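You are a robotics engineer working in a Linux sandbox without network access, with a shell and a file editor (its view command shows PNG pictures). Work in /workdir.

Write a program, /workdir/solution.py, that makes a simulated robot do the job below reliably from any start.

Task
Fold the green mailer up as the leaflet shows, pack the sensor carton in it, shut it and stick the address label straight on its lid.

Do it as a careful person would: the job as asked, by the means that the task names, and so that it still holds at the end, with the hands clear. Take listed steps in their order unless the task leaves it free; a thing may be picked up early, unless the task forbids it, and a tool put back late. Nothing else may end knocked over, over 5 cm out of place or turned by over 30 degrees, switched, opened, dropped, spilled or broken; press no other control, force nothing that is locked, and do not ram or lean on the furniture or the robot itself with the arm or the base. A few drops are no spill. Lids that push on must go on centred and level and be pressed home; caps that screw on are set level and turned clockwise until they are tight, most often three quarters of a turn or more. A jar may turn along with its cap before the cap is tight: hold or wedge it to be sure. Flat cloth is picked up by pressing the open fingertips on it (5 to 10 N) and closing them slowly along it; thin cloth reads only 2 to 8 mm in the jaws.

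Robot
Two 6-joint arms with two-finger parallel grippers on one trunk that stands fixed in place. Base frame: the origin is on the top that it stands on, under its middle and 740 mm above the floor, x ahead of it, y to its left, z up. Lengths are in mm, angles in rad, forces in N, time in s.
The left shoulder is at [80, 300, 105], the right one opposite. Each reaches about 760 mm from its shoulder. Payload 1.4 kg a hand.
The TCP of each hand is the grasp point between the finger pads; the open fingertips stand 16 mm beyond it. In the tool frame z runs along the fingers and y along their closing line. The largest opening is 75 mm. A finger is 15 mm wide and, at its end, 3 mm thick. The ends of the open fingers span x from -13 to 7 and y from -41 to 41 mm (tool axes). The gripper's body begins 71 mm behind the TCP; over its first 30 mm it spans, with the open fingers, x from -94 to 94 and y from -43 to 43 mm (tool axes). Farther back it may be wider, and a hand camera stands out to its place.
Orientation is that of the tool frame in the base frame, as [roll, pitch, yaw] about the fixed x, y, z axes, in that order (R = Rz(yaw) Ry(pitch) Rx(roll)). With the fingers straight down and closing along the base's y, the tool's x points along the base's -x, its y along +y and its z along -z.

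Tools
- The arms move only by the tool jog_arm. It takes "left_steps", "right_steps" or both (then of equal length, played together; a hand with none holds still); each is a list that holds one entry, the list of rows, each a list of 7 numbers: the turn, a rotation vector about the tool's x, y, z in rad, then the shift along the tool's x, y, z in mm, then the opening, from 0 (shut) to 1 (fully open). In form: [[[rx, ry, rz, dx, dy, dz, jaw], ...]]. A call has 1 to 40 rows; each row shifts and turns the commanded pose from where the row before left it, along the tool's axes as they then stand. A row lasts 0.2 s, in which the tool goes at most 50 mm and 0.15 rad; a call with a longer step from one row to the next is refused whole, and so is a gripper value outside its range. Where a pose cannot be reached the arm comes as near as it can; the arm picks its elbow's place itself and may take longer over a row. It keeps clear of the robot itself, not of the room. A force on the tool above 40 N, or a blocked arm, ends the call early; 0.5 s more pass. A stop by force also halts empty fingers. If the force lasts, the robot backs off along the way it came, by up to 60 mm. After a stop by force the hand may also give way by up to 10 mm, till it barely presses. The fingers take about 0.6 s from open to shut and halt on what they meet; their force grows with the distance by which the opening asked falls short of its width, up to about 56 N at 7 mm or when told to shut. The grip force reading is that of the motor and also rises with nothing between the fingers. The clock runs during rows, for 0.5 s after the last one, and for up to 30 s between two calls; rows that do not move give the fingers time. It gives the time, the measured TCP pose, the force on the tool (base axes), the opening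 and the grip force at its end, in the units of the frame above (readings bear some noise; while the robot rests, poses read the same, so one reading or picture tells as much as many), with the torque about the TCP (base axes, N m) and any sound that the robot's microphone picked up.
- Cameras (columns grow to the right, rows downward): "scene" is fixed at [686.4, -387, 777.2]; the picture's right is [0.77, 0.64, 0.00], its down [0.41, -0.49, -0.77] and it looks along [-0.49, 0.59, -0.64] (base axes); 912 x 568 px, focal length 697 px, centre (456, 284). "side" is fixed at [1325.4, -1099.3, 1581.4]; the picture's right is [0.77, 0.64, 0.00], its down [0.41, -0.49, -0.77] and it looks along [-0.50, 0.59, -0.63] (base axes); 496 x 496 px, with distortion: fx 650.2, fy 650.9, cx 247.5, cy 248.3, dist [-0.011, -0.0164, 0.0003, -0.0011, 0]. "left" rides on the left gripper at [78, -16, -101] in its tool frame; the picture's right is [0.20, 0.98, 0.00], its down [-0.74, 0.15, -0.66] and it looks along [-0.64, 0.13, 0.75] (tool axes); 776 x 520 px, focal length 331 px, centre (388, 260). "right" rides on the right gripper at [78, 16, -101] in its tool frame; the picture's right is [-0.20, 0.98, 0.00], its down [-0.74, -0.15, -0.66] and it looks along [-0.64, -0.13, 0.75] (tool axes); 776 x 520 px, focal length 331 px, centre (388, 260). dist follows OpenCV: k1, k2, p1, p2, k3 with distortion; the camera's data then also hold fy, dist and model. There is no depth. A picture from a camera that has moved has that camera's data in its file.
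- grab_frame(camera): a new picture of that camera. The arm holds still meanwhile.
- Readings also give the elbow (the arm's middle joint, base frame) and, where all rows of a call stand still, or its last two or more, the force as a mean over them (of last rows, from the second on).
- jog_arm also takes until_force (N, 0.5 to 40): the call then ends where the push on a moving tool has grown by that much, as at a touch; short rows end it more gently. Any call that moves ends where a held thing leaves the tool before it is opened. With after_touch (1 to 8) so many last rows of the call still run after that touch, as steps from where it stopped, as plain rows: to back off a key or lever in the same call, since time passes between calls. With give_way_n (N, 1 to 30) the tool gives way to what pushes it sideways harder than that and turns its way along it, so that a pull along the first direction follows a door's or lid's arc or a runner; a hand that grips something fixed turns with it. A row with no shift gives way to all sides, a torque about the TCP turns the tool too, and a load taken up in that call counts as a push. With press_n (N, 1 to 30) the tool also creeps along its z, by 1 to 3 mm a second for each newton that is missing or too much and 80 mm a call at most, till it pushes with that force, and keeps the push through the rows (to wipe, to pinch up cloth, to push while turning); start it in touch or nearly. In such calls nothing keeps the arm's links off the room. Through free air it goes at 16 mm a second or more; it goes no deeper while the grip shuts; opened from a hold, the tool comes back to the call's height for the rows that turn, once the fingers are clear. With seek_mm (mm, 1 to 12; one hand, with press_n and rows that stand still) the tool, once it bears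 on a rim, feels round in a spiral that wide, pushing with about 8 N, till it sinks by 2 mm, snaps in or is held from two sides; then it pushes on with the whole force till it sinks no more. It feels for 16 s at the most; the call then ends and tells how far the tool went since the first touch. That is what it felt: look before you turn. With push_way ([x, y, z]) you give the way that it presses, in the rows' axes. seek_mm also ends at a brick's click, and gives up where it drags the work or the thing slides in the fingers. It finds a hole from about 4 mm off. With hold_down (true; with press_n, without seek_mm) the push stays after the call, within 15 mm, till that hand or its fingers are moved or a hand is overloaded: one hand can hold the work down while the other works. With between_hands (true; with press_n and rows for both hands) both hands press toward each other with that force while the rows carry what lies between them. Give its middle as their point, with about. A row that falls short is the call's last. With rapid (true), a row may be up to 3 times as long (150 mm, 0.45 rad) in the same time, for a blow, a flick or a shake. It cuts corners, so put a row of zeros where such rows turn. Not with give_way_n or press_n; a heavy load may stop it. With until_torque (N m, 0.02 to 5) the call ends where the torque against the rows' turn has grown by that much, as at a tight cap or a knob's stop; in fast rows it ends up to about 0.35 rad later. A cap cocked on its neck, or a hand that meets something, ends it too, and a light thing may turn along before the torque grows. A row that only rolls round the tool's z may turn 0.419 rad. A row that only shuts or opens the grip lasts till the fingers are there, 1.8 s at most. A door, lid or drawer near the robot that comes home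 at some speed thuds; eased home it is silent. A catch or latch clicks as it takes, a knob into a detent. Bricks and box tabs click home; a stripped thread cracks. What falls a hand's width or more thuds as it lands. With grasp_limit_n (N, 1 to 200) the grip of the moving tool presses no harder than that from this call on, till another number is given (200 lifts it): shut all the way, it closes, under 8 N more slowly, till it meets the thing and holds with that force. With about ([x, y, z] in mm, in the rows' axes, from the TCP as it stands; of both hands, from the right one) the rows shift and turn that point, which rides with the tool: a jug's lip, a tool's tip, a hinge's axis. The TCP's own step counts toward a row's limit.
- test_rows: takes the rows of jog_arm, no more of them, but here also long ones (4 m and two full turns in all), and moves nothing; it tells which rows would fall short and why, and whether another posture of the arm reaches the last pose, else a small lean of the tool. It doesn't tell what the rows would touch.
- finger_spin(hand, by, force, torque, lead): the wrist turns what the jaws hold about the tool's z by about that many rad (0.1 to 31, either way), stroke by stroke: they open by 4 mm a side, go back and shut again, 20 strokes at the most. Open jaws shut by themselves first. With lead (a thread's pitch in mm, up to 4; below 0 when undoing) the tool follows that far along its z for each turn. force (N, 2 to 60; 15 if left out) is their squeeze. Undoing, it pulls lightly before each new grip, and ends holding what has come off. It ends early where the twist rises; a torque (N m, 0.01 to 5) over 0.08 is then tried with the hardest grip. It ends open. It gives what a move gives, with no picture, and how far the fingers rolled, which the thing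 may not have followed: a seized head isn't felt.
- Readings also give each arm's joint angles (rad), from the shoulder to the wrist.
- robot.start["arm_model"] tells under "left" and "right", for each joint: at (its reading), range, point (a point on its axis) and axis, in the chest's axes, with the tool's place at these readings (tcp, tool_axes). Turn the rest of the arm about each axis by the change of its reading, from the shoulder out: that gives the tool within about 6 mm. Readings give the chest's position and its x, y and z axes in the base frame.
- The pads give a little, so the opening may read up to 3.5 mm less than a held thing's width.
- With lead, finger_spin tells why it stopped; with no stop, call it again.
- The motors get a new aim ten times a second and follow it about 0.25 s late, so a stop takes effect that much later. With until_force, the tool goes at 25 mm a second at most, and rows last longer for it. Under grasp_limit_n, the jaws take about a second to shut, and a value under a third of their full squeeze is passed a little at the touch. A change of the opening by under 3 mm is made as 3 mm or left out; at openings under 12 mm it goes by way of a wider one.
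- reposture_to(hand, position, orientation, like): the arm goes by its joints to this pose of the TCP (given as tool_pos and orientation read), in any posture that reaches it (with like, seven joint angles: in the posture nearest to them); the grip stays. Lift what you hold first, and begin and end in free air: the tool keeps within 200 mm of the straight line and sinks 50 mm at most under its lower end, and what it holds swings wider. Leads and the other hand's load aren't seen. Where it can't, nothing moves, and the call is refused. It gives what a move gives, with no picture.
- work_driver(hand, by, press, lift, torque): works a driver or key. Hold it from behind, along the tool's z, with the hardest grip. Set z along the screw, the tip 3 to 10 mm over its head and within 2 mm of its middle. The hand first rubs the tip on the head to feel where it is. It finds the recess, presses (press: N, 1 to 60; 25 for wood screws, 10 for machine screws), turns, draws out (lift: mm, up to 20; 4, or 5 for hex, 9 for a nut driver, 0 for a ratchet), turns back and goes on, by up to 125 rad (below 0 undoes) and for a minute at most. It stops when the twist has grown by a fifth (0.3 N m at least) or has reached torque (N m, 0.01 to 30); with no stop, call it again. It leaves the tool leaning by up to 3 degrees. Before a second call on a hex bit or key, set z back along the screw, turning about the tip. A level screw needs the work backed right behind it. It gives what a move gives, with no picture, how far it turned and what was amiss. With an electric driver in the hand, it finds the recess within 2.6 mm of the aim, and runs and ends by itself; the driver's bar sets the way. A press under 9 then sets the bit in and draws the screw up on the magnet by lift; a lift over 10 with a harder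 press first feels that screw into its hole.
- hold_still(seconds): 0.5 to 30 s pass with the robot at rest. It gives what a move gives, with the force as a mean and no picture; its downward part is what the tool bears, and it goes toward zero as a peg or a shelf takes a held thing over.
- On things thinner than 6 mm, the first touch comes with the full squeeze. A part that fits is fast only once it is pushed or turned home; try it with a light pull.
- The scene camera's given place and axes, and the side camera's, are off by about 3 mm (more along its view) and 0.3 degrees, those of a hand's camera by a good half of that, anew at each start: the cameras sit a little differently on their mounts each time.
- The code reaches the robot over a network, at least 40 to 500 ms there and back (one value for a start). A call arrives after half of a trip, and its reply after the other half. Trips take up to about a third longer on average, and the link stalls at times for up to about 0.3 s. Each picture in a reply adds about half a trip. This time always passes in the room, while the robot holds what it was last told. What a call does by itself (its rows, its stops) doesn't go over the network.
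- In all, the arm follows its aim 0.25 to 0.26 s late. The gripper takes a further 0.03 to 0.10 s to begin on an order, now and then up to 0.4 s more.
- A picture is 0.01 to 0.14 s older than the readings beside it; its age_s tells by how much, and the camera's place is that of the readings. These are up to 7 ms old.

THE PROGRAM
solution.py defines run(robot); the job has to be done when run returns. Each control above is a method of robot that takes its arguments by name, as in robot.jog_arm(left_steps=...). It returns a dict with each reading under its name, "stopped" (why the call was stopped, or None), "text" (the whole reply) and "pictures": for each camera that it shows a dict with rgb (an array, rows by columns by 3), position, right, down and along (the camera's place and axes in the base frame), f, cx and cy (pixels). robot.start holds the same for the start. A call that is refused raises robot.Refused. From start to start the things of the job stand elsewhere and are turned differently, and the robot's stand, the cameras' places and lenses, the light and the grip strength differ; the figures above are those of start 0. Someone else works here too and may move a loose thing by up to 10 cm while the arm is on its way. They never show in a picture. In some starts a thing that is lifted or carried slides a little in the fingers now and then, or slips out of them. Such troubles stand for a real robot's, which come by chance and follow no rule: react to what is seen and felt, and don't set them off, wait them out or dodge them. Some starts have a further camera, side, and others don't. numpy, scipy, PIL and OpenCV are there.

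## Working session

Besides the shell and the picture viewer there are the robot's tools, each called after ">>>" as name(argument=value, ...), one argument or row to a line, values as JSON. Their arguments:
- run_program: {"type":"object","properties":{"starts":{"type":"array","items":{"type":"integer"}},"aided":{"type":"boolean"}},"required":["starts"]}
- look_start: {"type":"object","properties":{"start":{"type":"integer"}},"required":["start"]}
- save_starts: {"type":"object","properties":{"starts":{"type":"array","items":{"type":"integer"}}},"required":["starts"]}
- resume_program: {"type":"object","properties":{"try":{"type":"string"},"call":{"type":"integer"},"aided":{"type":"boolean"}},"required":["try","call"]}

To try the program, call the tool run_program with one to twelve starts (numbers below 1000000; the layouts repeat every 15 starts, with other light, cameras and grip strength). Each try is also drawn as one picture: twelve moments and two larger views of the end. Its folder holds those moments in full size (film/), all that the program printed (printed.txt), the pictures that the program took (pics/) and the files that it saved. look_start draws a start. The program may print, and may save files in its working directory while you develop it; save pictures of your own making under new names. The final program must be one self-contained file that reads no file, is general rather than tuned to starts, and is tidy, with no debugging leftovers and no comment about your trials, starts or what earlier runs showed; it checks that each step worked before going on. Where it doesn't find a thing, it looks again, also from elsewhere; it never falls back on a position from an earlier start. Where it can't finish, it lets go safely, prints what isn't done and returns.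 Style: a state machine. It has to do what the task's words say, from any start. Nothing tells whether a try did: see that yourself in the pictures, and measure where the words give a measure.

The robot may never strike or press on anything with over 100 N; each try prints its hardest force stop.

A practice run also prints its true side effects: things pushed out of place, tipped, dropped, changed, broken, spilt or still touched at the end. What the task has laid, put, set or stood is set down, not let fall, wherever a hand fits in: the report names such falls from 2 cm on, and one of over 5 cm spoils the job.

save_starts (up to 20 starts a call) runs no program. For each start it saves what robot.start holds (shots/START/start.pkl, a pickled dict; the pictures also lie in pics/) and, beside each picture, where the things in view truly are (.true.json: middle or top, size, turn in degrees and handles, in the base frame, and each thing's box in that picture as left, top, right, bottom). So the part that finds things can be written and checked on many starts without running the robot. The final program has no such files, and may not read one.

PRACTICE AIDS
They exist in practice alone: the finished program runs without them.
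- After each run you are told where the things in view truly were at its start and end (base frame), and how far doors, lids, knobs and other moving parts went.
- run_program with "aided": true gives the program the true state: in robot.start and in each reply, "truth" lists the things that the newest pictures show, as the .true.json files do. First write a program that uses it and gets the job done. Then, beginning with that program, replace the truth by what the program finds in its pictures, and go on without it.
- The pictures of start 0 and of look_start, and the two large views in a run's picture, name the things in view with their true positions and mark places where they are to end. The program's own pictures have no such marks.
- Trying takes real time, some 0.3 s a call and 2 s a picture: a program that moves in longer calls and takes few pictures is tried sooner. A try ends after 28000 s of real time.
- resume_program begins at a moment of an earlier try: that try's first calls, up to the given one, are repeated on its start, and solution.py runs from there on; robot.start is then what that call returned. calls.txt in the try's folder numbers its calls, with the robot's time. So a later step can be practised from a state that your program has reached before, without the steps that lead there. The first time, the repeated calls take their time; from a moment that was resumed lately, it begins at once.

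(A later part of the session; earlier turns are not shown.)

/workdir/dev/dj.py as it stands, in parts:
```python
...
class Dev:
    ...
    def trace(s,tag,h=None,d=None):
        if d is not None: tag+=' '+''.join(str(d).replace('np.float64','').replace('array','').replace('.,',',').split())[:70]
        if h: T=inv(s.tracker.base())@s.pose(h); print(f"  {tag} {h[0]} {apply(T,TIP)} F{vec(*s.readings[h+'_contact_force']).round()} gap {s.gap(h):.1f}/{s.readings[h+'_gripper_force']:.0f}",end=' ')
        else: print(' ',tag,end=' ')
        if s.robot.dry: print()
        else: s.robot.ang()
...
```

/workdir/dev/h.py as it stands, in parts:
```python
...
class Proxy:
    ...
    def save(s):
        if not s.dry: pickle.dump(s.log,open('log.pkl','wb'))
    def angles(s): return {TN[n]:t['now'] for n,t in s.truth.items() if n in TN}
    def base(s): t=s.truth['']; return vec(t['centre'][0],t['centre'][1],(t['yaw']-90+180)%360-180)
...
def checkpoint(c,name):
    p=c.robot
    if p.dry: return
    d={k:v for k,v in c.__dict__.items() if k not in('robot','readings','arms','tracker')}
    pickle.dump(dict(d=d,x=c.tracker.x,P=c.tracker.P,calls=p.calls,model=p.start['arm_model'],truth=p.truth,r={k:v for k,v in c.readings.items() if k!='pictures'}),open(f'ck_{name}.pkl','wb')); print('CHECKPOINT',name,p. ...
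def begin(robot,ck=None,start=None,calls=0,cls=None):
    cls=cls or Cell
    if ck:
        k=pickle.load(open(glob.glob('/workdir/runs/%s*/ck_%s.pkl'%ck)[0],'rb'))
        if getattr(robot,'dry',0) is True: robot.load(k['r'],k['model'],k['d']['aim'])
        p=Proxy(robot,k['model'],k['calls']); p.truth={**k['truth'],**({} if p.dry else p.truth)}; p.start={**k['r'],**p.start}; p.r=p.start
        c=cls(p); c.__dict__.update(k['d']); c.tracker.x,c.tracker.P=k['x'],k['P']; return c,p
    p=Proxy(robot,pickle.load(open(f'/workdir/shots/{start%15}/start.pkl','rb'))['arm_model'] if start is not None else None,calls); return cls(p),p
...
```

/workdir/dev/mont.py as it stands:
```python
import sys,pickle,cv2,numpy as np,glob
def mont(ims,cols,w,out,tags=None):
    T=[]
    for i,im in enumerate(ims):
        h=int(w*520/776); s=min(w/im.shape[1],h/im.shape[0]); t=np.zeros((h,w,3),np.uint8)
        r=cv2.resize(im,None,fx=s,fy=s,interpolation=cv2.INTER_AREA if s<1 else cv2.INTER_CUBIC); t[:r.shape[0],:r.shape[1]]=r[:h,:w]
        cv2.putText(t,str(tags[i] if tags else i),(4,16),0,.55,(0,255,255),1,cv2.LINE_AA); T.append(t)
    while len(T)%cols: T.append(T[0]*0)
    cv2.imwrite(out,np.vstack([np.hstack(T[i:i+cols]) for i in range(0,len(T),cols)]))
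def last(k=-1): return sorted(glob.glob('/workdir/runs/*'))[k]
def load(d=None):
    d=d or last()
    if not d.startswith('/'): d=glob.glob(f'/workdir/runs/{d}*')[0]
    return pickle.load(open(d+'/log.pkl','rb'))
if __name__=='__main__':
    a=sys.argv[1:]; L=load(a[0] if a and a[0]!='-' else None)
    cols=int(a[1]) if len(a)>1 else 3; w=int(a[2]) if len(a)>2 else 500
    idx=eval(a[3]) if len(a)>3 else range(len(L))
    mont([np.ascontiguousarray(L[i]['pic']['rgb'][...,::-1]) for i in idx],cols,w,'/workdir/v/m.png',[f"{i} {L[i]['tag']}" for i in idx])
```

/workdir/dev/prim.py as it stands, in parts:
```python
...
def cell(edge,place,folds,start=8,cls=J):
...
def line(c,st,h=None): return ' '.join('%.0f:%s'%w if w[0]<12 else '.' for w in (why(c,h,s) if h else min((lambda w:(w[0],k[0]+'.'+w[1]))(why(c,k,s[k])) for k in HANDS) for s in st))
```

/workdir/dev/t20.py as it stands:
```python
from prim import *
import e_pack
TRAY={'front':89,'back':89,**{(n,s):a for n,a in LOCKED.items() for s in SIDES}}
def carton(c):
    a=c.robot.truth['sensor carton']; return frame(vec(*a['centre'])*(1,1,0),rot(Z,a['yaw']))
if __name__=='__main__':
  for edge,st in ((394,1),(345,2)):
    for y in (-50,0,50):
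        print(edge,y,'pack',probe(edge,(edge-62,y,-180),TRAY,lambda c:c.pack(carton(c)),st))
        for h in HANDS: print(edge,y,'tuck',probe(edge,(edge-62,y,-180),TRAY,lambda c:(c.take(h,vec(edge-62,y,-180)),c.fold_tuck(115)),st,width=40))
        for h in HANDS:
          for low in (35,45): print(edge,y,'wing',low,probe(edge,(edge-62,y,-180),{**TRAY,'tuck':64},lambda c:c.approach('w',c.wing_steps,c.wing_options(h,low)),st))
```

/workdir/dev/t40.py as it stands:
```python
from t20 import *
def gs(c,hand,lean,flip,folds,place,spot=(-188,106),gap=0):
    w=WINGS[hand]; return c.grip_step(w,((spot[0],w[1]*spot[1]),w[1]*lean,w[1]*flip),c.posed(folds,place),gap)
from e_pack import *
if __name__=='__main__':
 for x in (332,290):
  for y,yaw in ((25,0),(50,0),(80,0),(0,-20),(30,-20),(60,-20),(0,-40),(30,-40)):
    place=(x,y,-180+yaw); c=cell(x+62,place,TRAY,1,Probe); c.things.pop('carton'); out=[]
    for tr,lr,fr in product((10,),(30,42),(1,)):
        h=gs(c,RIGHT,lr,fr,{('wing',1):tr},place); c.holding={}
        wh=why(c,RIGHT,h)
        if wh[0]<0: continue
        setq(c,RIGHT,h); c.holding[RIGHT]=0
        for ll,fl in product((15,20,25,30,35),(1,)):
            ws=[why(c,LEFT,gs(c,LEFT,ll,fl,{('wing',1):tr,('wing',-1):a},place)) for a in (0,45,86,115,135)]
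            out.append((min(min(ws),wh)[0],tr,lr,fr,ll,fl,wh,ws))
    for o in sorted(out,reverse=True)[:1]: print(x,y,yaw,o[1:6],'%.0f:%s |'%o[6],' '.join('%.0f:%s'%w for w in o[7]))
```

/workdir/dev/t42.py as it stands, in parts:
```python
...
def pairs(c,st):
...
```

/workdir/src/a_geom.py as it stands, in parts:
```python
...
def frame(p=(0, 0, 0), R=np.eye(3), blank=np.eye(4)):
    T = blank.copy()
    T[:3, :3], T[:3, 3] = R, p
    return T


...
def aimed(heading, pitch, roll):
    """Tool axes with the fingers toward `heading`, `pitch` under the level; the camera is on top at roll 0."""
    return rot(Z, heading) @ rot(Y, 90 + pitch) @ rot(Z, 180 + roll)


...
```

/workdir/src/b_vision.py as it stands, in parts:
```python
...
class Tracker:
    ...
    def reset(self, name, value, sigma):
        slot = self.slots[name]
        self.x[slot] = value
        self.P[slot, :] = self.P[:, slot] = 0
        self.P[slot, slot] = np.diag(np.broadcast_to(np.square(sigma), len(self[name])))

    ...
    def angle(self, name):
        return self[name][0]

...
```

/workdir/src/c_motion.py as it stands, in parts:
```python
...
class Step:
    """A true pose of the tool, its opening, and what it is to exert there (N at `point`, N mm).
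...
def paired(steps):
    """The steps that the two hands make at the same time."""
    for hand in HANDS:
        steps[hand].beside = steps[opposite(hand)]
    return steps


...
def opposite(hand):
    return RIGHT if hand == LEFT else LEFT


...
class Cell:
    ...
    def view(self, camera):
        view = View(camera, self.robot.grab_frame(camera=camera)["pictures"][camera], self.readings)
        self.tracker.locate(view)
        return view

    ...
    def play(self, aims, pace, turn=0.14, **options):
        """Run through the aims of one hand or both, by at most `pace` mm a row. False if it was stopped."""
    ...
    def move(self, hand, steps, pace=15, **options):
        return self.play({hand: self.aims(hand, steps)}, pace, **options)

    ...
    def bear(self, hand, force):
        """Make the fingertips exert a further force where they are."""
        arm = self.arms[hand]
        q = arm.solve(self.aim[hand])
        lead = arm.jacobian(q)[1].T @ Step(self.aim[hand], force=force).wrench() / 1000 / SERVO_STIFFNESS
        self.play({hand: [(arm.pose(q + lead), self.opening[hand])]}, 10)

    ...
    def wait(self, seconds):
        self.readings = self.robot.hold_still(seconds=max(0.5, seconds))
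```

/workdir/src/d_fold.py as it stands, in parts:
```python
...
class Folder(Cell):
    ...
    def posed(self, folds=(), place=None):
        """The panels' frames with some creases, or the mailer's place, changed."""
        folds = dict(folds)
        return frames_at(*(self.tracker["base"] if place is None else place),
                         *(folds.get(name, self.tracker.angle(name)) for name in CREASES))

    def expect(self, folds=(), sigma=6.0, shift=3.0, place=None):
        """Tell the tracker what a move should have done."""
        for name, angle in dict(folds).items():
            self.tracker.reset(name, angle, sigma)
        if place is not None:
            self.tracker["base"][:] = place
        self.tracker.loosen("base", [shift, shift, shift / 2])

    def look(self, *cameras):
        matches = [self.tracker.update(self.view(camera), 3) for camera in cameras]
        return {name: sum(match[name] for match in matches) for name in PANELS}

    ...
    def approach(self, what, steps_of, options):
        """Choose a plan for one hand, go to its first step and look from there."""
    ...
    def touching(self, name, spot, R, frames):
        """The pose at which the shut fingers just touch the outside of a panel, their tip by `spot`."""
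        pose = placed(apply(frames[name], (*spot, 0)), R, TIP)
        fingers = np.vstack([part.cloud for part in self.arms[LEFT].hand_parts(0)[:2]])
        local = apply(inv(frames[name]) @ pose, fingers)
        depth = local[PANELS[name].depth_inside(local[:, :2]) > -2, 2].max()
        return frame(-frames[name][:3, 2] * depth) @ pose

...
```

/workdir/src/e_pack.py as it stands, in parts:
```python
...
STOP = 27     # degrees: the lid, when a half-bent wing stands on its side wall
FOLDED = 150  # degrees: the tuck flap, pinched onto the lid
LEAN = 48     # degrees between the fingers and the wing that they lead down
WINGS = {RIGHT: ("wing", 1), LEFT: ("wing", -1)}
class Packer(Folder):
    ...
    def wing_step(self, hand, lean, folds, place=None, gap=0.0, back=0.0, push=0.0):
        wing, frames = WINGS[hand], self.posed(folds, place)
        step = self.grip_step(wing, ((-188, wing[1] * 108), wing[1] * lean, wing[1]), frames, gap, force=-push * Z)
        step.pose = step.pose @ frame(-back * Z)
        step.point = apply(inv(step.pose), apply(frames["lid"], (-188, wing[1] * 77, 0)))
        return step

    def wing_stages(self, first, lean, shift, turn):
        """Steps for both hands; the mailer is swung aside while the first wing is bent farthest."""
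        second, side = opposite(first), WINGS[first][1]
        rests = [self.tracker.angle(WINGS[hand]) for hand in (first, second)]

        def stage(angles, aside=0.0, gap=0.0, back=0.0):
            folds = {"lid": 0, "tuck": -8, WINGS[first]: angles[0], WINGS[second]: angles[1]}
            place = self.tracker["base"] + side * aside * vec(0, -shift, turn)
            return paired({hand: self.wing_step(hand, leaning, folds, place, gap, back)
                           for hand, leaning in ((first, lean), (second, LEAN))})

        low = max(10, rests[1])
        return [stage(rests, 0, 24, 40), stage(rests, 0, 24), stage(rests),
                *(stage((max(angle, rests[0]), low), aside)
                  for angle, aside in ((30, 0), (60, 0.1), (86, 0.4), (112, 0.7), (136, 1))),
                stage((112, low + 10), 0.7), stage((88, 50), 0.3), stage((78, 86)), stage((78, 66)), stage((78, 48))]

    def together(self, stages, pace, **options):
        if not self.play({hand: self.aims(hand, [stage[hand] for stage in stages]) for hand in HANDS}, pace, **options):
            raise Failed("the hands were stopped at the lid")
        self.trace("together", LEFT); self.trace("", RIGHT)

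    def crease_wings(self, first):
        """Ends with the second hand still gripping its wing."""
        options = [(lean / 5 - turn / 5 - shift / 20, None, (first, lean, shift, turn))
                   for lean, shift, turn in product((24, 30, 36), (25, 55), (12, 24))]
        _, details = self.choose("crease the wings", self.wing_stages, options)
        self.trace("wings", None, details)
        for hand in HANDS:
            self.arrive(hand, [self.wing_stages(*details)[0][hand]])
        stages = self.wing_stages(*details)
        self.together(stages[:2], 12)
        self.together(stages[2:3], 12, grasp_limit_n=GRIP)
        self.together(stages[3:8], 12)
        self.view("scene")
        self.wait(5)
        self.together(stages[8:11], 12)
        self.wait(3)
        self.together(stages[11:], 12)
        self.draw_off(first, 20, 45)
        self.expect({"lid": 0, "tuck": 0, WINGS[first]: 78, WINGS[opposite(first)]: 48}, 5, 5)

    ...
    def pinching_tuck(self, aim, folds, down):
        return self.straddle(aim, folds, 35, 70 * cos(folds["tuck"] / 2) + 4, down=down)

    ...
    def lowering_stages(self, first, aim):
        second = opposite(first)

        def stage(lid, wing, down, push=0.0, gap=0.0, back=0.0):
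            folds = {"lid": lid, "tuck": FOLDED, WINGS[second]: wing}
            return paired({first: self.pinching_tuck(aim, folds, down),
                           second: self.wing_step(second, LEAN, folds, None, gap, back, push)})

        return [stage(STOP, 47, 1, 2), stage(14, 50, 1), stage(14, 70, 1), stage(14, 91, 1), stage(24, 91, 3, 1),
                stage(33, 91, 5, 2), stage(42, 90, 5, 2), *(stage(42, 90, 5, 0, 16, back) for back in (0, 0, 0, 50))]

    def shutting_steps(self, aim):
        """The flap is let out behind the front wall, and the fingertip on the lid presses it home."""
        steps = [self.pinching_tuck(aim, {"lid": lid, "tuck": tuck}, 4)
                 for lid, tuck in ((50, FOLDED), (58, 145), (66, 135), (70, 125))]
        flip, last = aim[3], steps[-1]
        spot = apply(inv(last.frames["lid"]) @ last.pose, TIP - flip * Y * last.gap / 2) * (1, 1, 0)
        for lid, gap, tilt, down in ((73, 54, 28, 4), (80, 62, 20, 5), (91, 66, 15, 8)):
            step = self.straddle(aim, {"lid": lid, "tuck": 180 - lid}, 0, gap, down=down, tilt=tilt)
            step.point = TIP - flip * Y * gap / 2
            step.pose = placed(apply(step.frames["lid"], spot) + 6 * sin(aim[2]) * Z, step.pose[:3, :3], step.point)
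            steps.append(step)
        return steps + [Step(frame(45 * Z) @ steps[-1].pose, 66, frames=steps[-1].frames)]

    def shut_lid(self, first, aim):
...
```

```bash
cd /workdir/dev; cat > t43.py <<'E'
from t42 import *
import e_pack
for x,e in ((332,394),(295,345)):
  for L in (36,40,44):
    c=cell(e,(x,0,-180),TRAY,1,Probe); c.things.pop('carton'); e_pack.LEAN=L
    for ll,low,a in ((30,0,134),(35,0,134),(35,-8,134)):
        folds={'lid':0,'tuck':-8,('wing',-1):a,('wing',1):low}; pl=(x,40,-195)
        st=paired({LEFT:c.wing_step(LEFT,ll,folds,pl),RIGHT:c.wing_step(RIGHT,L,folds,pl)}); r=pairs(c,st)
        print(x,L,ll,low,'%.0f:%s'%r[0][0],line(c,[st]),end=' | ')
    for n,a in {'lid':27,('wing',1):47,('wing',-1):78}.items(): c.tracker.reset(n,a,1)
    print()
    for lid,w in ((29,47),(14,91),(30,90),(36,90),(42,90)):
        f={'lid':lid,'tuck':150,('wing',1):w}; st=paired({LEFT:c.pinching_tuck((-1,30,47,-1),f,0),RIGHT:c.wing_step(RIGHT,L,f)})
        print('   ',lid,w,'%.0f:%s'%pairs(c,st)[0][0],line(c,[st]),end=' |')
    print()
E
python3 t43.py
```

```text
332 36 30 0 40:l.motor/rail 8:l.rail/TU | 332 36 35 0 43:l.motor/rail 4:l.rail/TU | 332 36 35 -8 46:l.motor/rootA 4:l.rail/TU | 
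    29 47 54:l.rail/rail -6:r.j2 |    14 91 23:l.rootB/rail 7:r.rail/o.rootB |    30 90 23:l.rootB/rail 3:r.j2 |    36 90 23:l.rootB/rail -5:r.cam/table |    42 90 23:l.rootB/rail -25:r.j3 |
332 40 30 0 39:l.motor/rail 8:l.rail/TU | 332 40 35 0 36:l.motor/rootA 4:l.rail/TU | 332 40 35 -8 38:l.motor/rootA 4:l.rail/TU | 
    29 47 48:l.rail/rail -2:r.j2 |    14 91 23:l.rootB/rail 7:r.rail/o.rootB |    30 90 23:l.rootB/rail 7:r.j2 |    36 90 23:l.rootB/rail 0:r.j2 |    42 90 23:l.rootB/rail -16:r.cam/table |
332 44 30 0 34:r.rail/link3 8:l.rail/TU | 332 44 35 0 30:l.motor/rootA 4:l.rail/TU | 332 44 35 -8 30:l.motor/rootA 4:l.rail/TU | 
    29 47 41:l.rootB/rootA 2:r.j2 |    14 91 23:l.rootB/rail 6:l.rootB/o.rail |    30 90 23:l.rootB/rail 7:r.rail/o.rootB |    36 90 23:l.rootB/rail 4:r.j2 |    42 90 23:l.rootB/rail -7:r.cam/table |
295 36 30 0 40:l.motor/rail 8:l.rail/TU | 295 36 35 0 43:l.motor/rail 4:l.rail/TU | 295 36 35 -8 46:l.motor/rootA 4:l.rail/TU | 
    29 47 54:l.rail/rail -9:r.j2 |    14 91 23:l.rootB/rail 7:r.rail/o.rootB |    30 90 23:l.rootB/rail 3:r.j2 |    36 90 23:l.rootB/rail -5:r.cam/table |    42 90 23:l.rootB/rail -44:r.j3 |
295 40 30 0 39:l.motor/rail 8:l.rail/TU | 295 40 35 0 36:l.motor/rootA 4:l.rail/TU | 295 40 35 -8 38:l.motor/rootA 4:l.rail/TU | 
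    29 47 48:l.rail/rail -5:r.j2 |    14 91 23:l.rootB/rail 7:r.rail/o.rootB |    30 90 23:l.rootB/rail 7:r.rail/o.rootB |    36 90 23:l.rootB/rail 0:r.j2 |    42 90 23:l.rootB/rail -16:r.cam/table |
295 44 30 0 33:r.rail/link3 8:l.rail/TU | 295 44 35 0 30:l.motor/rootA 4:l.rail/TU | 295 44 35 -8 30:l.motor/rootA 4:l.rail/TU | 
    29 47 41:l.rootB/rootA -0:r.j2 |    14 91 23:l.rootB/rail 6:l.rootB/o.rail |    30 90 23:l.rootB/rail 7:r.rail/o.rootB |    36 90 23:l.rootB/rail 5:r.j2 |    42 90 23:l.rootB/rail -7:r.cam/table |
```

```bash
cd /workdir; python3 - <<'E'
s=open('src/e_pack.py').read()
s=s.replace("LEAN = 48 ","LEAN = 45 ")
a=s.index("    def wing_stages("); b=s.index("    def together(")
s=s[:a]+'''    def wing_stages(self, first, lean, turn):
        """Steps for both hands; the mailer is swung aside while the first wing is bent farthest."""
        second, side, start = opposite(first), WINGS[first][1], self.tracker["base"].copy()
        rests, goal = [self.tracker.angle(WINGS[hand]) for hand in (first, second)], self.station(-25 * side)

        def stage(angles, moved=0.0, swung=0.0, gap=0.0, back=0.0):
            folds = {"lid": 0, "tuck": -8, WINGS[first]: angles[0], WINGS[second]: angles[1]}
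            place = start + (goal - start) * moved + side * swung * turn * Z
            return paired({hand: self.wing_step(hand, leaning, folds, place, gap, back)
                           for hand, leaning in ((first, lean), (second, LEAN))})

        return [stage(rests, 0, 0, 24, 40), stage(rests, 0, 0, 24), stage(rests),
                *(stage((max(angle, rests[0]), 0), moved, swung) for angle, moved, swung
                  in ((30, 0.2, 0), (60, 0.5, 0.1), (86, 0.8, 0.4), (112, 1, 0.7), (135, 1, 1))),
                *(stage(angles, 1, swung) for angles, swung
                  in (((112, 15), 0.7), ((88, 50), 0.3), ((78, 86), 0), ((78, 66), 0), ((78, 48), 0)))]

    def station(self, y):
        """A place of the mailer at the table's edge, its front toward the robot."""
        return vec(max(self.table_edge - 62, min(300, self.table_edge - 45)), y, -180)

'''+s[b:]
s=s.replace('''        options = [(lean / 5 - turn / 5 - shift / 20, None, (first, lean, shift, turn))
                   for lean, shift, turn in product((24, 30, 36), (25, 55), (12, 24))]''','''        options = [(-turn / 5, None, (first, 30, turn)) for turn in (14, 24)]''')
s=s.replace('''WINGS[opposite(first)]: 48}, 5, 5)''','''WINGS[opposite(first)]: 48}, 5, 5,
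                    self.station(-25 * WINGS[first][1]))''')
s=s.replace('''stage(33, 91, 5, 2), stage(42, 90, 5, 2), *(stage(42, 90, 5, 0, 16, back)''','''stage(31, 91, 5, 2), stage(37, 90, 5, 2), *(stage(37, 90, 5, 0, 16, back)''')
s=s.replace("for lid, tuck in ((50, FOLDED)","for lid, tuck in ((48, FOLDED)")
open('src/e_pack.py','w').write(s)
E
cd dev; python3 dry.py 032 2>&1 | cut -c1-150 | grep -v tuck | head -16
```

```text
  wings ('left',30,14) 
  together l [ -58.7 -107.9  133. ] F[ 0. -1.  0.] gap 24.0/46 
   r [-59.4 108.1 133. ] F[-0.  1.  1.] gap 24.0/10 
  together l [ -58.7 -107.9  133. ] F[ 0. -1.  0.] gap 2.4/46 
   r [-59.4 108.1 133. ] F[-0.  1.  1.] gap 2.4/10 
  together l [-52.7 -63.6 133.5] F[ 0. -1.  0.] gap 2.4/46 
   r [-32.8  99.7 132.9] F[-0.  1.  1.] gap 2.4/10 
  together l [ -32.5 -103.1  133.7] F[ 0. -1.  0.] gap 2.4/46 
   r [-30.3  59.5 133.7] F[-0.  1.  1.] gap 2.4/10 
  together l [ -32.5 -103.1  133.7] F[ 0. -1.  0.] gap 2.4/46 
   r [-38.   78.2 133.5] F[-0.  1.  1.] gap 2.4/10 
  leans r [ -4.3  98.2 114.3] F[-0.  1.  1.] gap 2.4/10 
  pinched l [-16.7 -31.9 130.8] F[ 0. -1.  0.] gap 22.1/46 
  together l [-16.7 -31.9 130.8] F[ 0. -1.  0.] gap 22.1/46 
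   r [ -6.3  98.2 116.1] F[-0.  1.  1.] gap 2.4/10 
  together l [-33.4 -31.9 138.9] F[ 0. -1.  0.] gap 22.1/46 
```

>>> resume_program(
  try="032_start1",
  call=296,
  aided=true,
)

```text
start 1: the program ran to its end; ended at 884 s after 72 calls; force stops 0; side effects: post box left dust is still touched; picture: runs/050_start1/film.png
truly, at the start (base frame, mm): green mailer middle [199.0, 242.0, 2.0], turned 103.0 degrees; sensor carton middle [136.0, -116.0, 16.0], turned 91.0 degrees; green mailer inside top [195.0, 241.0, 3.0], turned 103.0 degrees; address label middle [124.0, 554.0, 75.0], turned 91.0 degrees; green mailer front wall middle [282.0, 262.0, 2.0], turned to 0.0 degrees (shut 90.0, open 0.0); green mailer right front ear middle [256.0, 368.0, 2.0], turned to -0.0 degrees (shut 90.0, open 0.0); green mailer left front ear middle [307.0, 154.0, 2.0], turned to -0.0 degrees (shut 90.0, open 0.0); green mailer right outer wall middle [172.0, 356.0, 2.0], turned to -0.0 degrees (shut 90.0, open 0.0); green mailer left outer wall middle [226.0, 127.0, 2.0], turned to -0.0 degrees (shut 90.0, open 0.0); green mailer right wall top middle [164.0, 388.0, 2.0], turned to 0.0 degrees (shut 90.0, open 0.0); green mailer left wall top middle [234.0, 96.0, 2.0], turned to 0.0 degrees (shut 90.0, open 0.0); green mailer right inner wall middle [157.0, 418.0, 2.0], turned to 0.0 degrees (shut 90.0, open 0.0); green mailer left inner wall middle [241.0, 65.0, 2.0], turned to 0.0 degrees (shut 90.0, open 0.0); green mailer back wall middle [116.0, 222.0, 2.0], turned to -0.0 degrees (shut 90.0, open 0.0); green mailer right back ear middle [92.0, 329.0, 2.0], turned to 0.0 degrees (shut 90.0, open 0.0); green mailer left back ear middle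 [143.0, 115.0, 2.0], turned to 0.0 degrees (shut 90.0, open 0.0)
truly, at the end (base frame, mm): green mailer middle [273.0, 22.0, 2.0], turned -74.0 degrees; sensor carton middle [274.0, 27.0, 19.0], turned 104.0 degrees; green mailer inside top [277.0, 23.0, 3.0], turned -74.0 degrees; address label middle [124.0, 554.0, 75.0], turned 91.0 degrees; green mailer left lid wing middle [274.0, 111.0, 110.0], turned to 65.9 degrees (shut 90.0, open 0.0); green mailer lid middle [316.0, 34.0, 113.0], turned to 11.0 degrees (shut 90.0, open 0.0); green mailer left wall top middle [249.0, 103.0, 59.0], turned to 93.8 degrees (shut 90.0, open 0.0); green mailer right wall top middle [297.0, -60.0, 59.0], turned to 94.4 degrees (shut 90.0, open 0.0); green mailer tuck flap middle [282.0, 24.0, 159.0], turned to 96.3 degrees (shut 90.0, open 0.0); green mailer right lid wing middle [326.0, -57.0, 111.0], turned to 51.7 degrees (shut 90.0, open 0.0); green mailer right front ear middle [266.0, -69.0, 29.0], turned to 89.5 degrees (shut 90.0, open 0.0); green mailer right inner wall middle [296.0, -56.0, 31.0], turned to 84.9 degrees (shut 90.0, open 0.0); green mailer left inner wall middle [250.0, 100.0, 31.0], turned to 85.5 degrees (shut 90.0, open 0.0); green mailer right outer wall middle [298.0, -63.0, 31.0], turned to 89.5 degrees (shut 90.0, open 0.0); green mailer left outer wall middle [248.0, 107.0, 31.0], turned to 89.5 degrees (shut 90.0, open 0.0); green mailer front wall middle [219.0, 6.0, 30.0], turned to 89.7 degrees (shut 90.0, open 0.0)
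truly, parts that move: green mailer front wall turns from 90 (shut) to 0 (open) degrees: 0 at the start, 0 to 89.7 on the way, 89.7 at the end; green mailer right front ear turns from 90 (shut) to 0 (open) degrees: -0 at the start, -0 to 89.5 on the way, 89.5 at the end; green mailer left front ear turns from 90 (shut) to 0 (open) degrees: -0 at the start, -0 to 89.5 on the way, 89.5 at the end; green mailer right outer wall turns from 90 (shut) to 0 (open) degrees: -0 at the start, -0 to 89.6 on the way, 89.5 at the end; green mailer left outer wall turns from 90 (shut) to 0 (open) degrees: -0 at the start, -0 to 89.6 on the way, 89.5 at the end; green mailer right wall top turns from 90 (shut) to 0 (open) degrees: 0 at the start, 0 to 95.5 on the way, 94.4 at the end; green mailer left wall top turns from 90 (shut) to 0 (open) degrees: 0 at the start, 0 to 96 on the way, 93.8 at the end; green mailer right inner wall turns from 90 (shut) to 0 (open) degrees: 0 at the start, 0 to 99.3 on the way, 84.9 at the end
c337
  together l [-28.5 -34.9 142.7] F[-1.  0.  2.] gap 21.1/2 LI=15 w-=77 w+=50 TU=145 | [337.  27. 178.] 0 c338
   r [-18.   99.6 125.3] F[ 0. -1.  1.] gap 1.9/59 LI=15 w-=77 w+=50 TU=145 | [337.  27. 178.] 0 c338
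  together l [-28.7 -34.4 142.8] F[-1. -0.  0.] gap 21.1/3 LI=15 w-=77 w+=70 TU=145 | [337.  28. 178.] 0 c339
   r [-12.9  90.6 124.6] F[ 0. -1.  1.] gap 1.9/59 LI=15 w-=77 w+=70 TU=145 | [337.  28. 178.] 0 c339
  together l [-29.2 -34.4 142.8] F[-1. -0.  1.] gap 21.1/3 LI=15 w-=77 w+=90 TU=145 | [337.  28. 178.] 0 c340
   r [-10.5  80.2 124.8] F[1. 1. 0.] gap 1.9/59 LI=15 w-=77 w+=90 TU=145 | [337.  28. 178.] 0 c340
  together l [-16.  -34.2 135.5] F[0. 0. 4.] gap 21.1/3 LI=24 w-=77 w+=90 TU=146 | [337.  28. 177.] 0 c341
   r [  0.2  79.7 116. ] F[ 1. -0.  2.] gap 1.9/59 LI=24 w-=77 w+=90 TU=146 | [337.  28. 177.] 0 c341
  together l [ -8.9 -34.3 129. ] F[2. 0. 7.] gap 21.1/3 LI=29 w-=77 w+=90 TU=149 | [337.  28. 177.] 1 c342
   r [  6.6  80.1 110.9] F[ 1. -2.  5.] gap 1.9/59 LI=29 w-=77 w+=90 TU=149 | [337.  28. 177.] 1 c342
  together l [ -6.3 -34.2 127. ] F[-0.  0.  6.] gap 21.1/2 LI=29 w-=76 w+=91 TU=151 | [336.  28. 177.] 2 c343
   r [  9.5  79.3 112.5] F[ 0. -0.  8.] gap 2.2/59 LI=29 w-=76 w+=91 TU=151 | [336.  28. 177.] 2 c343
  together l [ -6.  -35.6 124.9] F[ 0. -0.  5.] gap 21.1/3 LI=27 w-=74 w+=71 TU=152 | [331.  29. 178.] 0 c345
   r [ 62.5  79.2 103.3] F[ 0. -0. -1.] gap 16.1/0 LI=27 w-=74 w+=71 TU=152 | [331.  29. 178.] 0 c345
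  shut l [ -4.8 -34.8 123.7] F[ 3. -2.  5.] gap 21.4/4 LI=28 w-=74 w+=68 TU=158 | [331.  29. 178.] 1 c346
  shut l [ -2.5 -33.9 125.1] F[ 4. -1.  7.] gap 25.1/5 LI=27 w-=72 w+=62 TU=162 | [330.  29. 178.] 3 c348
  shut l [ -1.  -33.3 125.6] F[4. 2. 8.] gap 29.1/5 LI=27 w-=70 w+=60 TU=162 | [330.  29. 178.] 4 c350
  shut l [  0.8 -32.9 121.8] F[ 3.  1. 10.] gap 37.2/6 LI=27 w-=66 w+=57 TU=155 | [329.  29. 178.] 4 c352
  shut l [ 35.1 -40.   78.5] F[-1.  3.  5.] gap 54.6/2 LI=25 w-=63 w+=52 TU=97 | [ 291.   30. -169.] 0 c354
  shut l [ 36.3 -37.   79.4] F[-1.  2.  7.] gap 61.7/1 LI=20 w-=63 w+=52 TU=96 | [ 292.   26. -169.] 0 c356
  shut l [ 37.7 -38.3  73.3] F[-4.  5. 13.] gap 64.8/0 LI=19 w-=63 w+=52 TU=96 | [ 292.   25. -169.] 0 c358
  off l [ 55.5 -37.5  98.9] F[ 1. -0. -0.] gap 64.8/0 LI=11 w-=66 w+=52 TU=96 | [ 273.   22. -164.] 0 c361
   look 18 slr [ 0 81] err [ 61.4   7.4 -17.7] t--8 i-+8 LI+77 w-+23 w++37 TU-4
   ADOPT
  end LI=11 w-=66 w+=52 TU=96 | [ 273.   22. -164.] 0 c368
CHECKPOINT shut 368
```

```bash
cd /workdir; head -42 runs/050_start1/printed.txt | cut -c1-150
```

```text
  wings ('left',30,14)  | [ 328.    5. -179.] 0 c296
   look 0 l [35 43] err [-1.3 -1.7  0.1]
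   look 1 r [69 75] err [-1.3  0.5  0. ]
  together l [ -59.1 -107.7  132.3] F[0. 1. 0.] gap 23.9/0  | [ 328.    5. -179.] 0 c302
   r [-59.  107.9 134.5] F[1. 1. 0.] gap 23.9/0  | [ 328.    5. -179.] 0 c302
  together l [ -58.9 -108.   132.3] F[0. 1. 2.] gap 1.9/59 w-=3 | [ 327.    5. -180.] 0 c303
   r [-58.6 108.  133.8] F[ 1. -1.  1.] gap 1.9/59 w-=3 | [ 327.    5. -180.] 0 c303
  together l [-58.5 -65.  135.8] F[-0. -1. -0.] gap 1.9/58 w-=132 | [337.  23. 167.] 0 c304
   r [-39.9 101.1 133.8] F[2. 1. 1.] gap 1.9/59 w-=132 | [337.  23. 167.] 0 c304
  together l [ -40.5 -105.2  132.4] F[ 0.  0. -0.] gap 1.9/59 w-=80 w+=82 | [334.  28. 177.] 0 c307
   r [-31.8  62.2 134.6] F[-1. -2. -0.] gap 1.9/59 w-=80 w+=82 | [334.  28. 177.] 0 c307
  together l [ -40.7 -105.7  132.4] F[-0. -0. -0.] gap 1.9/58 w-=80 w+=46 | [335.  27. 177.] 0 c309
   r [-41.   80.  134.5] F[1. 1. 1.] gap 1.9/60 w-=80 w+=46 | [335.  27. 177.] 0 c309
   look 3 sl [152 164] err [-0.4  2.6  0.3]
CHECKPOINT wings 312
  leans r [ -2.1  99.6 113.2] F[-2. -1. 11.] gap 1.9/59 LI=27 w-=79 w+=48 | [334.  28. 178.] 0 c313
   look 5 sl [108 126] err [0.9 0.6 0.8] t+-14 t--8 i++15 i-+8 w--2
   ADOPT
CHECKPOINT leans 317
   look 9 l [ 0 19] err [0.4 1.4 0.3]
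  fold the tuck flap (-1,32,47,-1) l [-42.8 -33.  202.8] F[ 1. -0.  1.] gap 56.1/0 LI=27 w-=80 w+=48 | [334.  28. 178.] 0 c321
  tuck 8 r 44 f 2.2 l [-15.5 -33.5 196.2] F[4. 0. 1.] gap 55.8/0 LI=27 w-=81 w+=48 TU=6 | [334.  28. 178.] 0 c324
  tuck 12 r 43 f 3.1 l [-13.4 -33.5 194.9] F[3. 0. 4.] gap 55.8/0 LI=27 w-=81 w+=48 TU=9 | [334.  28. 178.] 0 c325
  tuck 14 r 43 f 4.2 l [-11.9 -33.6 193.8] F[3. 1. 6.] gap 55.8/0 LI=27 w-=81 w+=48 TU=12 | [334.  28. 178.] 0 c326
  tuck 18 r 44 f 5.1 l [ -9.5 -33.8 192.1] F[ 3. -0.  5.] gap 55.8/0 LI=28 w-=81 w+=48 TU=14 | [334.  28. 178.] 0 c327
  tuck 23 r 44 f 5.9 l [ -6.8 -33.7 189.6] F[5. 1. 7.] gap 55.8/0 LI=28 w-=81 w+=48 TU=18 | [334.  28. 178.] 0 c328
  tuck 29 r 43 f 6.6 l [ -4.  -33.6 185.6] F[ 3. -1.  6.] gap 55.8/0 LI=28 w-=81 w+=48 TU=24 | [334.  28. 178.] 0 c329
  tuck 40 r 42 f 6.5 l [  0.3 -34.1 177.3] F[ 3. -0.  4.] gap 55.8/0 LI=28 w-=81 w+=47 TU=38 | [334.  28. 178.] 0 c330
  tuck 56 r 42 f 5.8 l [  4.3 -36.1 165.8] F[1. 0. 6.] gap 56.1/0 LI=28 w-=81 w+=47 TU=57 | [334.  28. 178.] 0 c331
  tuck 70 r 39 f 5.5 l [  3.4 -36.7 156.1] F[-0.  1.  4.] gap 56.1/0 LI=28 w-=81 w+=47 TU=72 | [334.  28. 178.] 0 c332
  tuck 84 r 37 f 5.1 l [  1.8 -36.9 147.6] F[-2. -1.  4.] gap 53.3/1 LI=28 w-=81 w+=47 TU=87 | [334.  28. 178.] 0 c333
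  tuck 94 r 35 f 5.3 l [ -1.1 -36.5 143.1] F[-1. -1.  4.] gap 53.3/1 LI=28 w-=81 w+=47 TU=96 | [334.  28. 178.] 0 c334
  tuck 106 r 33 f 5.2 l [ -5.1 -36.8 137.8] F[-4.  2.  3.] gap 50.5/1 LI=28 w-=81 w+=47 TU=106 | [335.  29. 178.] 0 c335
  pinched l [ -9.6 -35.  134.2] F[0. 1. 4.] gap 21.1/2 LI=28 w-=82 w+=47 TU=144 | [336.  28. 177.] 0 c336
CHECKPOINT tuck 336
  together l [ -9.6 -34.7 134.1] F[-1.  1.  2.] gap 21.1/2 LI=28 w-=81 w+=46 TU=144 | [336.  28. 178.] 0 c337
   r [ -3.2 101.2 114.6] F[-2. -1.  3.] gap 1.9/59 LI=28 w-=81 w+=46 TU=144 | [336.  28. 178.] 0 c337
  together l [-28.5 -34.9 142.7] F[-1.  0.  2.] gap 21.1/2 LI=15 w-=77 w+=50 TU=145 | [337.  27. 178.] 0 c338
   r [-18.   99.6 125.3] F[ 0. -1.  1.] gap 1.9/59 LI=15 w-=77 w+=50 TU=145 | [337.  27. 178.] 0 c338
  together l [-28.7 -34.4 142.8] F[-1. -0.  0.] gap 21.1/3 LI=15 w-=77 w+=70 TU=145 | [337.  28. 178.] 0 c339
   r [-12.9  90.6 124.6] F[ 0. -1.  1.] gap 1.9/59 LI=15 w-=77 w+=70 TU=145 | [337.  28. 178.] 0 c339
  together l [-29.2 -34.4 142.8] F[-1. -0.  1.] gap 21.1/3 LI=15 w-=77 w+=90 TU=145 | [337.  28. 178.] 0 c340
```

```bash
cd /workdir/dev; cat > t44.py <<'E'
from t42 import *
from t40 import gs
for x,e in ((332,394),(300,345)):
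  c=cell(e,(x,0,-180),TRAY,1,Probe); c.things.pop('carton'); res=[]
  for y,yaw,ll,lr,spot in product((25,60),(-20,-35,-50),(12,18,24,30),(20,32,45),((-188,108),(-194,112))):
        folds={'lid':0,'tuck':-8,('wing',-1):150,('wing',1):0}; pl=(x,y,-180+yaw)
        st=paired({LEFT:gs(c,LEFT,ll,1,folds,pl,spot),RIGHT:gs(c,RIGHT,lr,1,folds,pl)}); r=pairs(c,st)
        if r and min(r[1:])>2:
            w=why(c,LEFT,st[LEFT]); res.append((min(w[0],(r[0][0][0]-20)/2,*r[1:]),(y,yaw,ll,lr,spot),r,w))
  res.sort(reverse=True)
  for r in [r for r in res if r[1][3]==45][:3]+[r for r in res if r[1][3]==32][:2]+res[:2]: print(x,r[1],'%.0f:%s'%r[2][0][0],'%.0f %.0f'%r[2][1:],'%.0f:%s'%r[3])
E
python3 t44.py
```

```text
332 (25, -50, 12, 45, (-188, 108)) 3:r.rail/link3 18 23 -7:cam/t+
332 (60, -50, 12, 45, (-188, 108)) 3:r.rail/link3 20 29 -7:cam/t+
332 (60, -35, 12, 45, (-188, 108)) 1:r.rail/link3 9 34 -7:cam/t+
332 (60, -50, 18, 32, (-188, 108)) 15:r.rail/link3 25 17 -2:rail/TU
332 (25, -50, 12, 32, (-194, 112)) 15:l.motor/rail 17 12 -1:cam/o+
332 (25, -35, 12, 20, (-194, 112)) 19:r.rail/link2 8 6 -1:cam/o+
332 (60, -35, 12, 20, (-194, 112)) 27:r.rail/link3 9 8 -1:cam/o+
300 (60, -50, 12, 45, (-188, 108)) 3:r.rail/link3 16 25 -7:cam/t+
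300 (25, -50, 12, 45, (-188, 108)) 3:r.rail/link3 14 18 -7:cam/t+
300 (25, -50, 12, 45, (-194, 112)) -1:r.rail/link3 13 18 -2:robot
300 (25, -50, 12, 32, (-194, 112)) 15:l.motor/rail 13 6 -1:cam/o+
300 (60, -50, 12, 32, (-194, 112)) 15:l.motor/rail 15 15 -1:cam/o+
300 (60, -50, 12, 20, (-194, 112)) 27:l.motor/rail 15 3 -1:cam/o+
300 (25, -35, 18, 20, (-194, 112)) 19:r.rail/link2 13 2 -1:rail/TU
```

```bash
cd /workdir; python3 - <<'E'
s=open('src/e_pack.py').read()
s=s.replace("stage(STOP, 47, 1, 2), stage(14, 50, 1), stage(14, 70, 1), stage(14, 91, 1), stage(24, 91, 3, 1),","stage(STOP, 47, 2, 2), stage(STOP, 62, 2, 1), stage(STOP, 78, 2, 1), stage(STOP, 93, 2, 1), stage(29, 93, 3, 1),")
open('src/e_pack.py','w').write(s)
E
cat > dev/exp.py <<'E'
from dj import *
from d_fold import *
from e_pack import *
CK=('050_start1','tuck')
def go(c,p):
    c.shut_lid(LEFT,c.aimed); c.wait(30); c.trace('end'); checkpoint(c,'shut')
def run(robot):
    c,p=begin(robot,ck=CK,cls=J)
    try: go(c,p)
    finally: p.save()
E
```

```text
(no output)
```

>>> resume_program(
  try="050_start1",
  call=336,
  aided=true,
)

```text
start 1: the program ran to its end; ended at 885 s after 32 calls; force stops 0; side effects: post box flap is still touched; picture: runs/051_start1/film.png
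truly, at the start (base frame, mm): green mailer middle [199.0, 242.0, 2.0], turned 103.0 degrees; sensor carton middle [136.0, -116.0, 16.0], turned 91.0 degrees; green mailer inside top [195.0, 241.0, 3.0], turned 103.0 degrees; address label middle [124.0, 554.0, 75.0], turned 91.0 degrees; green mailer front wall middle [282.0, 262.0, 2.0], turned to 0.0 degrees (shut 90.0, open 0.0); green mailer right front ear middle [256.0, 368.0, 2.0], turned to -0.0 degrees (shut 90.0, open 0.0); green mailer left front ear middle [307.0, 154.0, 2.0], turned to -0.0 degrees (shut 90.0, open 0.0); green mailer right outer wall middle [172.0, 356.0, 2.0], turned to -0.0 degrees (shut 90.0, open 0.0); green mailer left outer wall middle [226.0, 127.0, 2.0], turned to -0.0 degrees (shut 90.0, open 0.0); green mailer right wall top middle [164.0, 388.0, 2.0], turned to 0.0 degrees (shut 90.0, open 0.0); green mailer left wall top middle [234.0, 96.0, 2.0], turned to 0.0 degrees (shut 90.0, open 0.0); green mailer right inner wall middle [157.0, 418.0, 2.0], turned to 0.0 degrees (shut 90.0, open 0.0); green mailer left inner wall middle [241.0, 65.0, 2.0], turned to 0.0 degrees (shut 90.0, open 0.0); green mailer back wall middle [116.0, 222.0, 2.0], turned to -0.0 degrees (shut 90.0, open 0.0); green mailer right back ear middle [92.0, 329.0, 2.0], turned to 0.0 degrees (shut 90.0, open 0.0); green mailer left back ear middle [143.0, 115.0, 2.0], turned to 0.0 degrees (shut 90.0, open 0.0)
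truly, at the end (base frame, mm): green mailer middle [308.0, 42.0, 2.0], turned -85.0 degrees; sensor carton middle [305.0, 45.0, 19.0], turned 94.0 degrees; green mailer inside top [312.0, 42.0, 3.0], turned -85.0 degrees; address label middle [124.0, 554.0, 75.0], turned 91.0 degrees; green mailer lid middle [312.0, 42.0, 78.0], turned to 69.5 degrees (shut 90.0, open 0.0); green mailer tuck flap middle [257.0, 37.0, 70.0], turned to 102.6 degrees (shut 90.0, open 0.0); green mailer left lid wing middle [297.0, 119.0, 58.0], turned to 88.4 degrees (shut 90.0, open 0.0); green mailer left wall top middle [300.0, 127.0, 59.0], turned to 93.8 degrees (shut 90.0, open 0.0); green mailer right lid wing middle [311.0, -36.0, 58.0], turned to 88.4 degrees (shut 90.0, open 0.0); green mailer right wall top middle [316.0, -43.0, 59.0], turned to 93.6 degrees (shut 90.0, open 0.0); green mailer right front ear middle [284.0, -46.0, 30.0], turned to 89.5 degrees (shut 90.0, open 0.0); green mailer left inner wall middle [301.0, 123.0, 31.0], turned to 85.5 degrees (shut 90.0, open 0.0); green mailer left outer wall middle [300.0, 130.0, 31.0], turned to 89.5 degrees (shut 90.0, open 0.0); green mailer front wall middle [251.0, 36.0, 30.0], turned to 89.0 degrees (shut 90.0, open 0.0); green mailer right inner wall middle [316.0, -39.0, 31.0], turned to 85.7 degrees (shut 90.0, open 0.0); green mailer right outer wall middle [316.0, -46.0, 31.0], turned to 89.5 degrees (shut 90.0, open 0.0)
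truly, parts that move: green mailer front wall turns from 90 (shut) to 0 (open) degrees: 0 at the start, 0 to 89.5 on the way, 89 at the end; green mailer right front ear turns from 90 (shut) to 0 (open) degrees: -0 at the start, -0 to 89.5 on the way, 89.5 at the end; green mailer left front ear turns from 90 (shut) to 0 (open) degrees: -0 at the start, -0 to -0 on the way, -0 at the end; green mailer right outer wall turns from 90 (shut) to 0 (open) degrees: -0 at the start, -0 to 90.6 on the way, 89.5 at the end; green mailer left outer wall turns from 90 (shut) to 0 (open) degrees: -0 at the start, -0 to 89.6 on the way, 89.5 at the end; green mailer right wall top turns from 90 (shut) to 0 (open) degrees: 0 at the start, 0 to 95.5 on the way, 93.6 at the end; green mailer left wall top turns from 90 (shut) to 0 (open) degrees: 0 at the start, 0 to 95.4 on the way, 93.8 at the end; green mailer right inner wall turns from 90 (shut) to 0 (open) degrees: 0 at the start, 0 to 99.3 on the way, 85.7 at the end
6.  28. 178.] 0 c337
  together l [-11.7 -34.4 134.8] F[-0. -0.  2.] gap 21.1/3 LI=28 w-=81 w+=59 TU=144 | [337.  28. 177.] 0 c338
   r [  0.1  95.4 114.3] F[-1. -1.  6.] gap 2.2/59 LI=28 w-=81 w+=59 TU=144 | [337.  28. 177.] 0 c338
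  together l [-15.8 -33.6 136.2] F[1. 1. 2.] gap 21.1/3 LI=28 w-=80 w+=73 TU=144 | [340.  28. 175.] 1 c339
   r [  2.8  89.2 114.7] F[-1. -2.  5.] gap 2.2/60 LI=28 w-=80 w+=73 TU=144 | [340.  28. 175.] 1 c339
  together l [-15.  -34.1 135.1] F[ 1. -0.  3.] gap 21.1/3 LI=28 w-=80 w+=90 TU=144 | [339.  29. 176.] 0 c340
   r [  2.9  79.6 112.7] F[ 2. -1.  2.] gap 1.9/59 LI=28 w-=80 w+=90 TU=144 | [339.  29. 176.] 0 c340
  together l [-11.9 -34.8 132.8] F[1. 0. 4.] gap 21.1/2 LI=28 w-=82 w+=90 TU=145 | [339.  28. 176.] 0 c341
   r [  5.5  79.  111.3] F[1. 0. 2.] gap 1.9/59 LI=28 w-=82 w+=90 TU=145 | [339.  28. 176.] 0 c341
  together l [ -9.2 -35.3 129.6] F[-0. -0.  7.] gap 21.1/2 LI=30 w-=82 w+=88 TU=145 | [339.  28. 176.] 0 c342
   r [  7.4  80.2 108.5] F[-1. -0.  4.] gap 1.9/59 LI=30 w-=82 w+=88 TU=145 | [339.  28. 176.] 0 c342
  together l [ -5.5 -35.3 126. ] F[0. 0. 6.] gap 21.1/2 LI=33 w-=83 w+=88 TU=147 | [339.  28. 176.] 0 c343
   r [ 10.7  79.9 106.9] F[2. 0. 4.] gap 2.2/59 LI=33 w-=83 w+=88 TU=147 | [339.  28. 176.] 0 c343
  together l [ -4.4 -35.5 125. ] F[ 0. -0.  5.] gap 21.1/3 LI=33 w-=85 w+=85 TU=147 | [338.  29. 176.] 0 c345
   r [ 62.7  78.9 102.3] F[-0.  0. -0.] gap 16.1/0 LI=33 w-=85 w+=85 TU=147 | [338.  29. 176.] 0 c345
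  shut l [  6.8 -35.9 111.4] F[ 0. -0.  5.] gap 21.1/3 LI=45 w-=88 w+=88 TU=148 | [338.  29. 176.] 0 c346
  shut l [ 16.7 -36.2  96.2] F[ 2. -0.  3.] gap 22.6/4 LI=57 w-=88 w+=88 TU=146 | [338.  29. 176.] 0 c348
  shut l [ 24.1 -36.9  82.8] F[ 1. -0.  2.] gap 29.4/4 LI=66 w-=88 w+=88 TU=135 | [337.  29. 176.] 0 c350
  shut l [ 28.2 -37.3  76.6] F[ 2. -0.  2.] gap 36.9/3 LI=69 w-=88 w+=88 TU=124 | [337.  30. 176.] 0 c352
  shut l [ 36.9 -38.5  76.1] F[0. 1. 4.] gap 53.9/1 LI=67 w-=88 w+=88 TU=108 | [330.  33. 179.] 0 c354
  shut l [ 38.6 -37.   74.5] F[-0.  3.  7.] gap 61.4/0 LI=66 w-=88 w+=88 TU=107 | [ 325.   33. -179.] 0 c356
  shut l [ 38.7 -37.8  68.8] F[ 0.  1. 12.] gap 63.5/0 LI=71 w-=88 w+=88 TU=108 | [ 324.   34. -179.] 0 c358
  off l [ 53.3 -36.1 101.1] F[-1.  1. -1.] gap 66.7/0 LI=70 w-=88 w+=88 TU=102 | [ 308.   42. -175.] 0 c361
   look 8 slr [ 0 84] err [ 26.4 -12.6  -6.7] t--8 i-+8 LI+18 TU-10
   ADOPT
  end LI=70 w-=88 w+=88 TU=103 | [ 308.   42. -175.] 0 c368
CHECKPOINT shut 368
```

```bash
cd /workdir; python3 - <<'E'
s=open('src/e_pack.py').read()
s+='''
    def closing_steps(self, heading, pitch, roll):
        R, lid = self.tracker.base()[:3, :3] @ aimed(180 + heading, pitch, roll), self.tracker.angle("lid")
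        steps = []
        for angle, push in [(lid - 15, 0), *((angle, 6) for angle in np.linspace(lid, 92, 4))]:
            frames = self.posed({"lid": angle, "tuck": 90})
            steps.append(Step(self.touching("lid", (-205, 0), R, frames), force=-push * Z,
                              frames=self.posed({"lid": max(angle, lid)}), touch=["lid", "tuck"]))
        return steps

    def press_lid(self):
        options = [(pitch / 10 - heading / 10, hand, (WINGS[hand][1] * heading, pitch, WINGS[hand][1] * roll))
                   for hand, heading, pitch, roll in product(HANDS, (0, 30), (85, 70, 55), (180, 135, -135))]
        hand, details = self.approach("press the lid home", self.closing_steps, options)
        steps = self.closing_steps(*details)
        self.move(hand, steps, 6)
        self.trace("down", hand)
        self.bear(hand, -10 * Z)
        self.trace("pressed", hand)
        self.wait(8)
        self.move(hand, [Step(frame(35 * Z) @ steps[-1].pose)], 8)
        self.trace("off", hand)
        self.expect({"lid": 88, "tuck": 92}, 3, 3)
        self.look("scene", hand)
'''
open('src/e_pack.py','w').write(s)
E
cat > dev/exp.py <<'E'
from dj import *
from d_fold import *
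from e_pack import *
CK=('051_start1','shut')
def go(c,p):
    c.play({LEFT:[(frame((-15,0,35))@c.aim[LEFT],66)]},10); c.look('scene'); c.trace('up',LEFT)
    c.press_lid(); c.wait(30); c.view('scene'); c.trace('end'); c.wait(30); c.view('scene'); c.trace('end'); checkpoint(c,'shut')
def run(robot):
    c,p=begin(robot,ck=CK,cls=J)
    try: go(c,p)
    finally: p.save()
E
```

```text
(no output)
```

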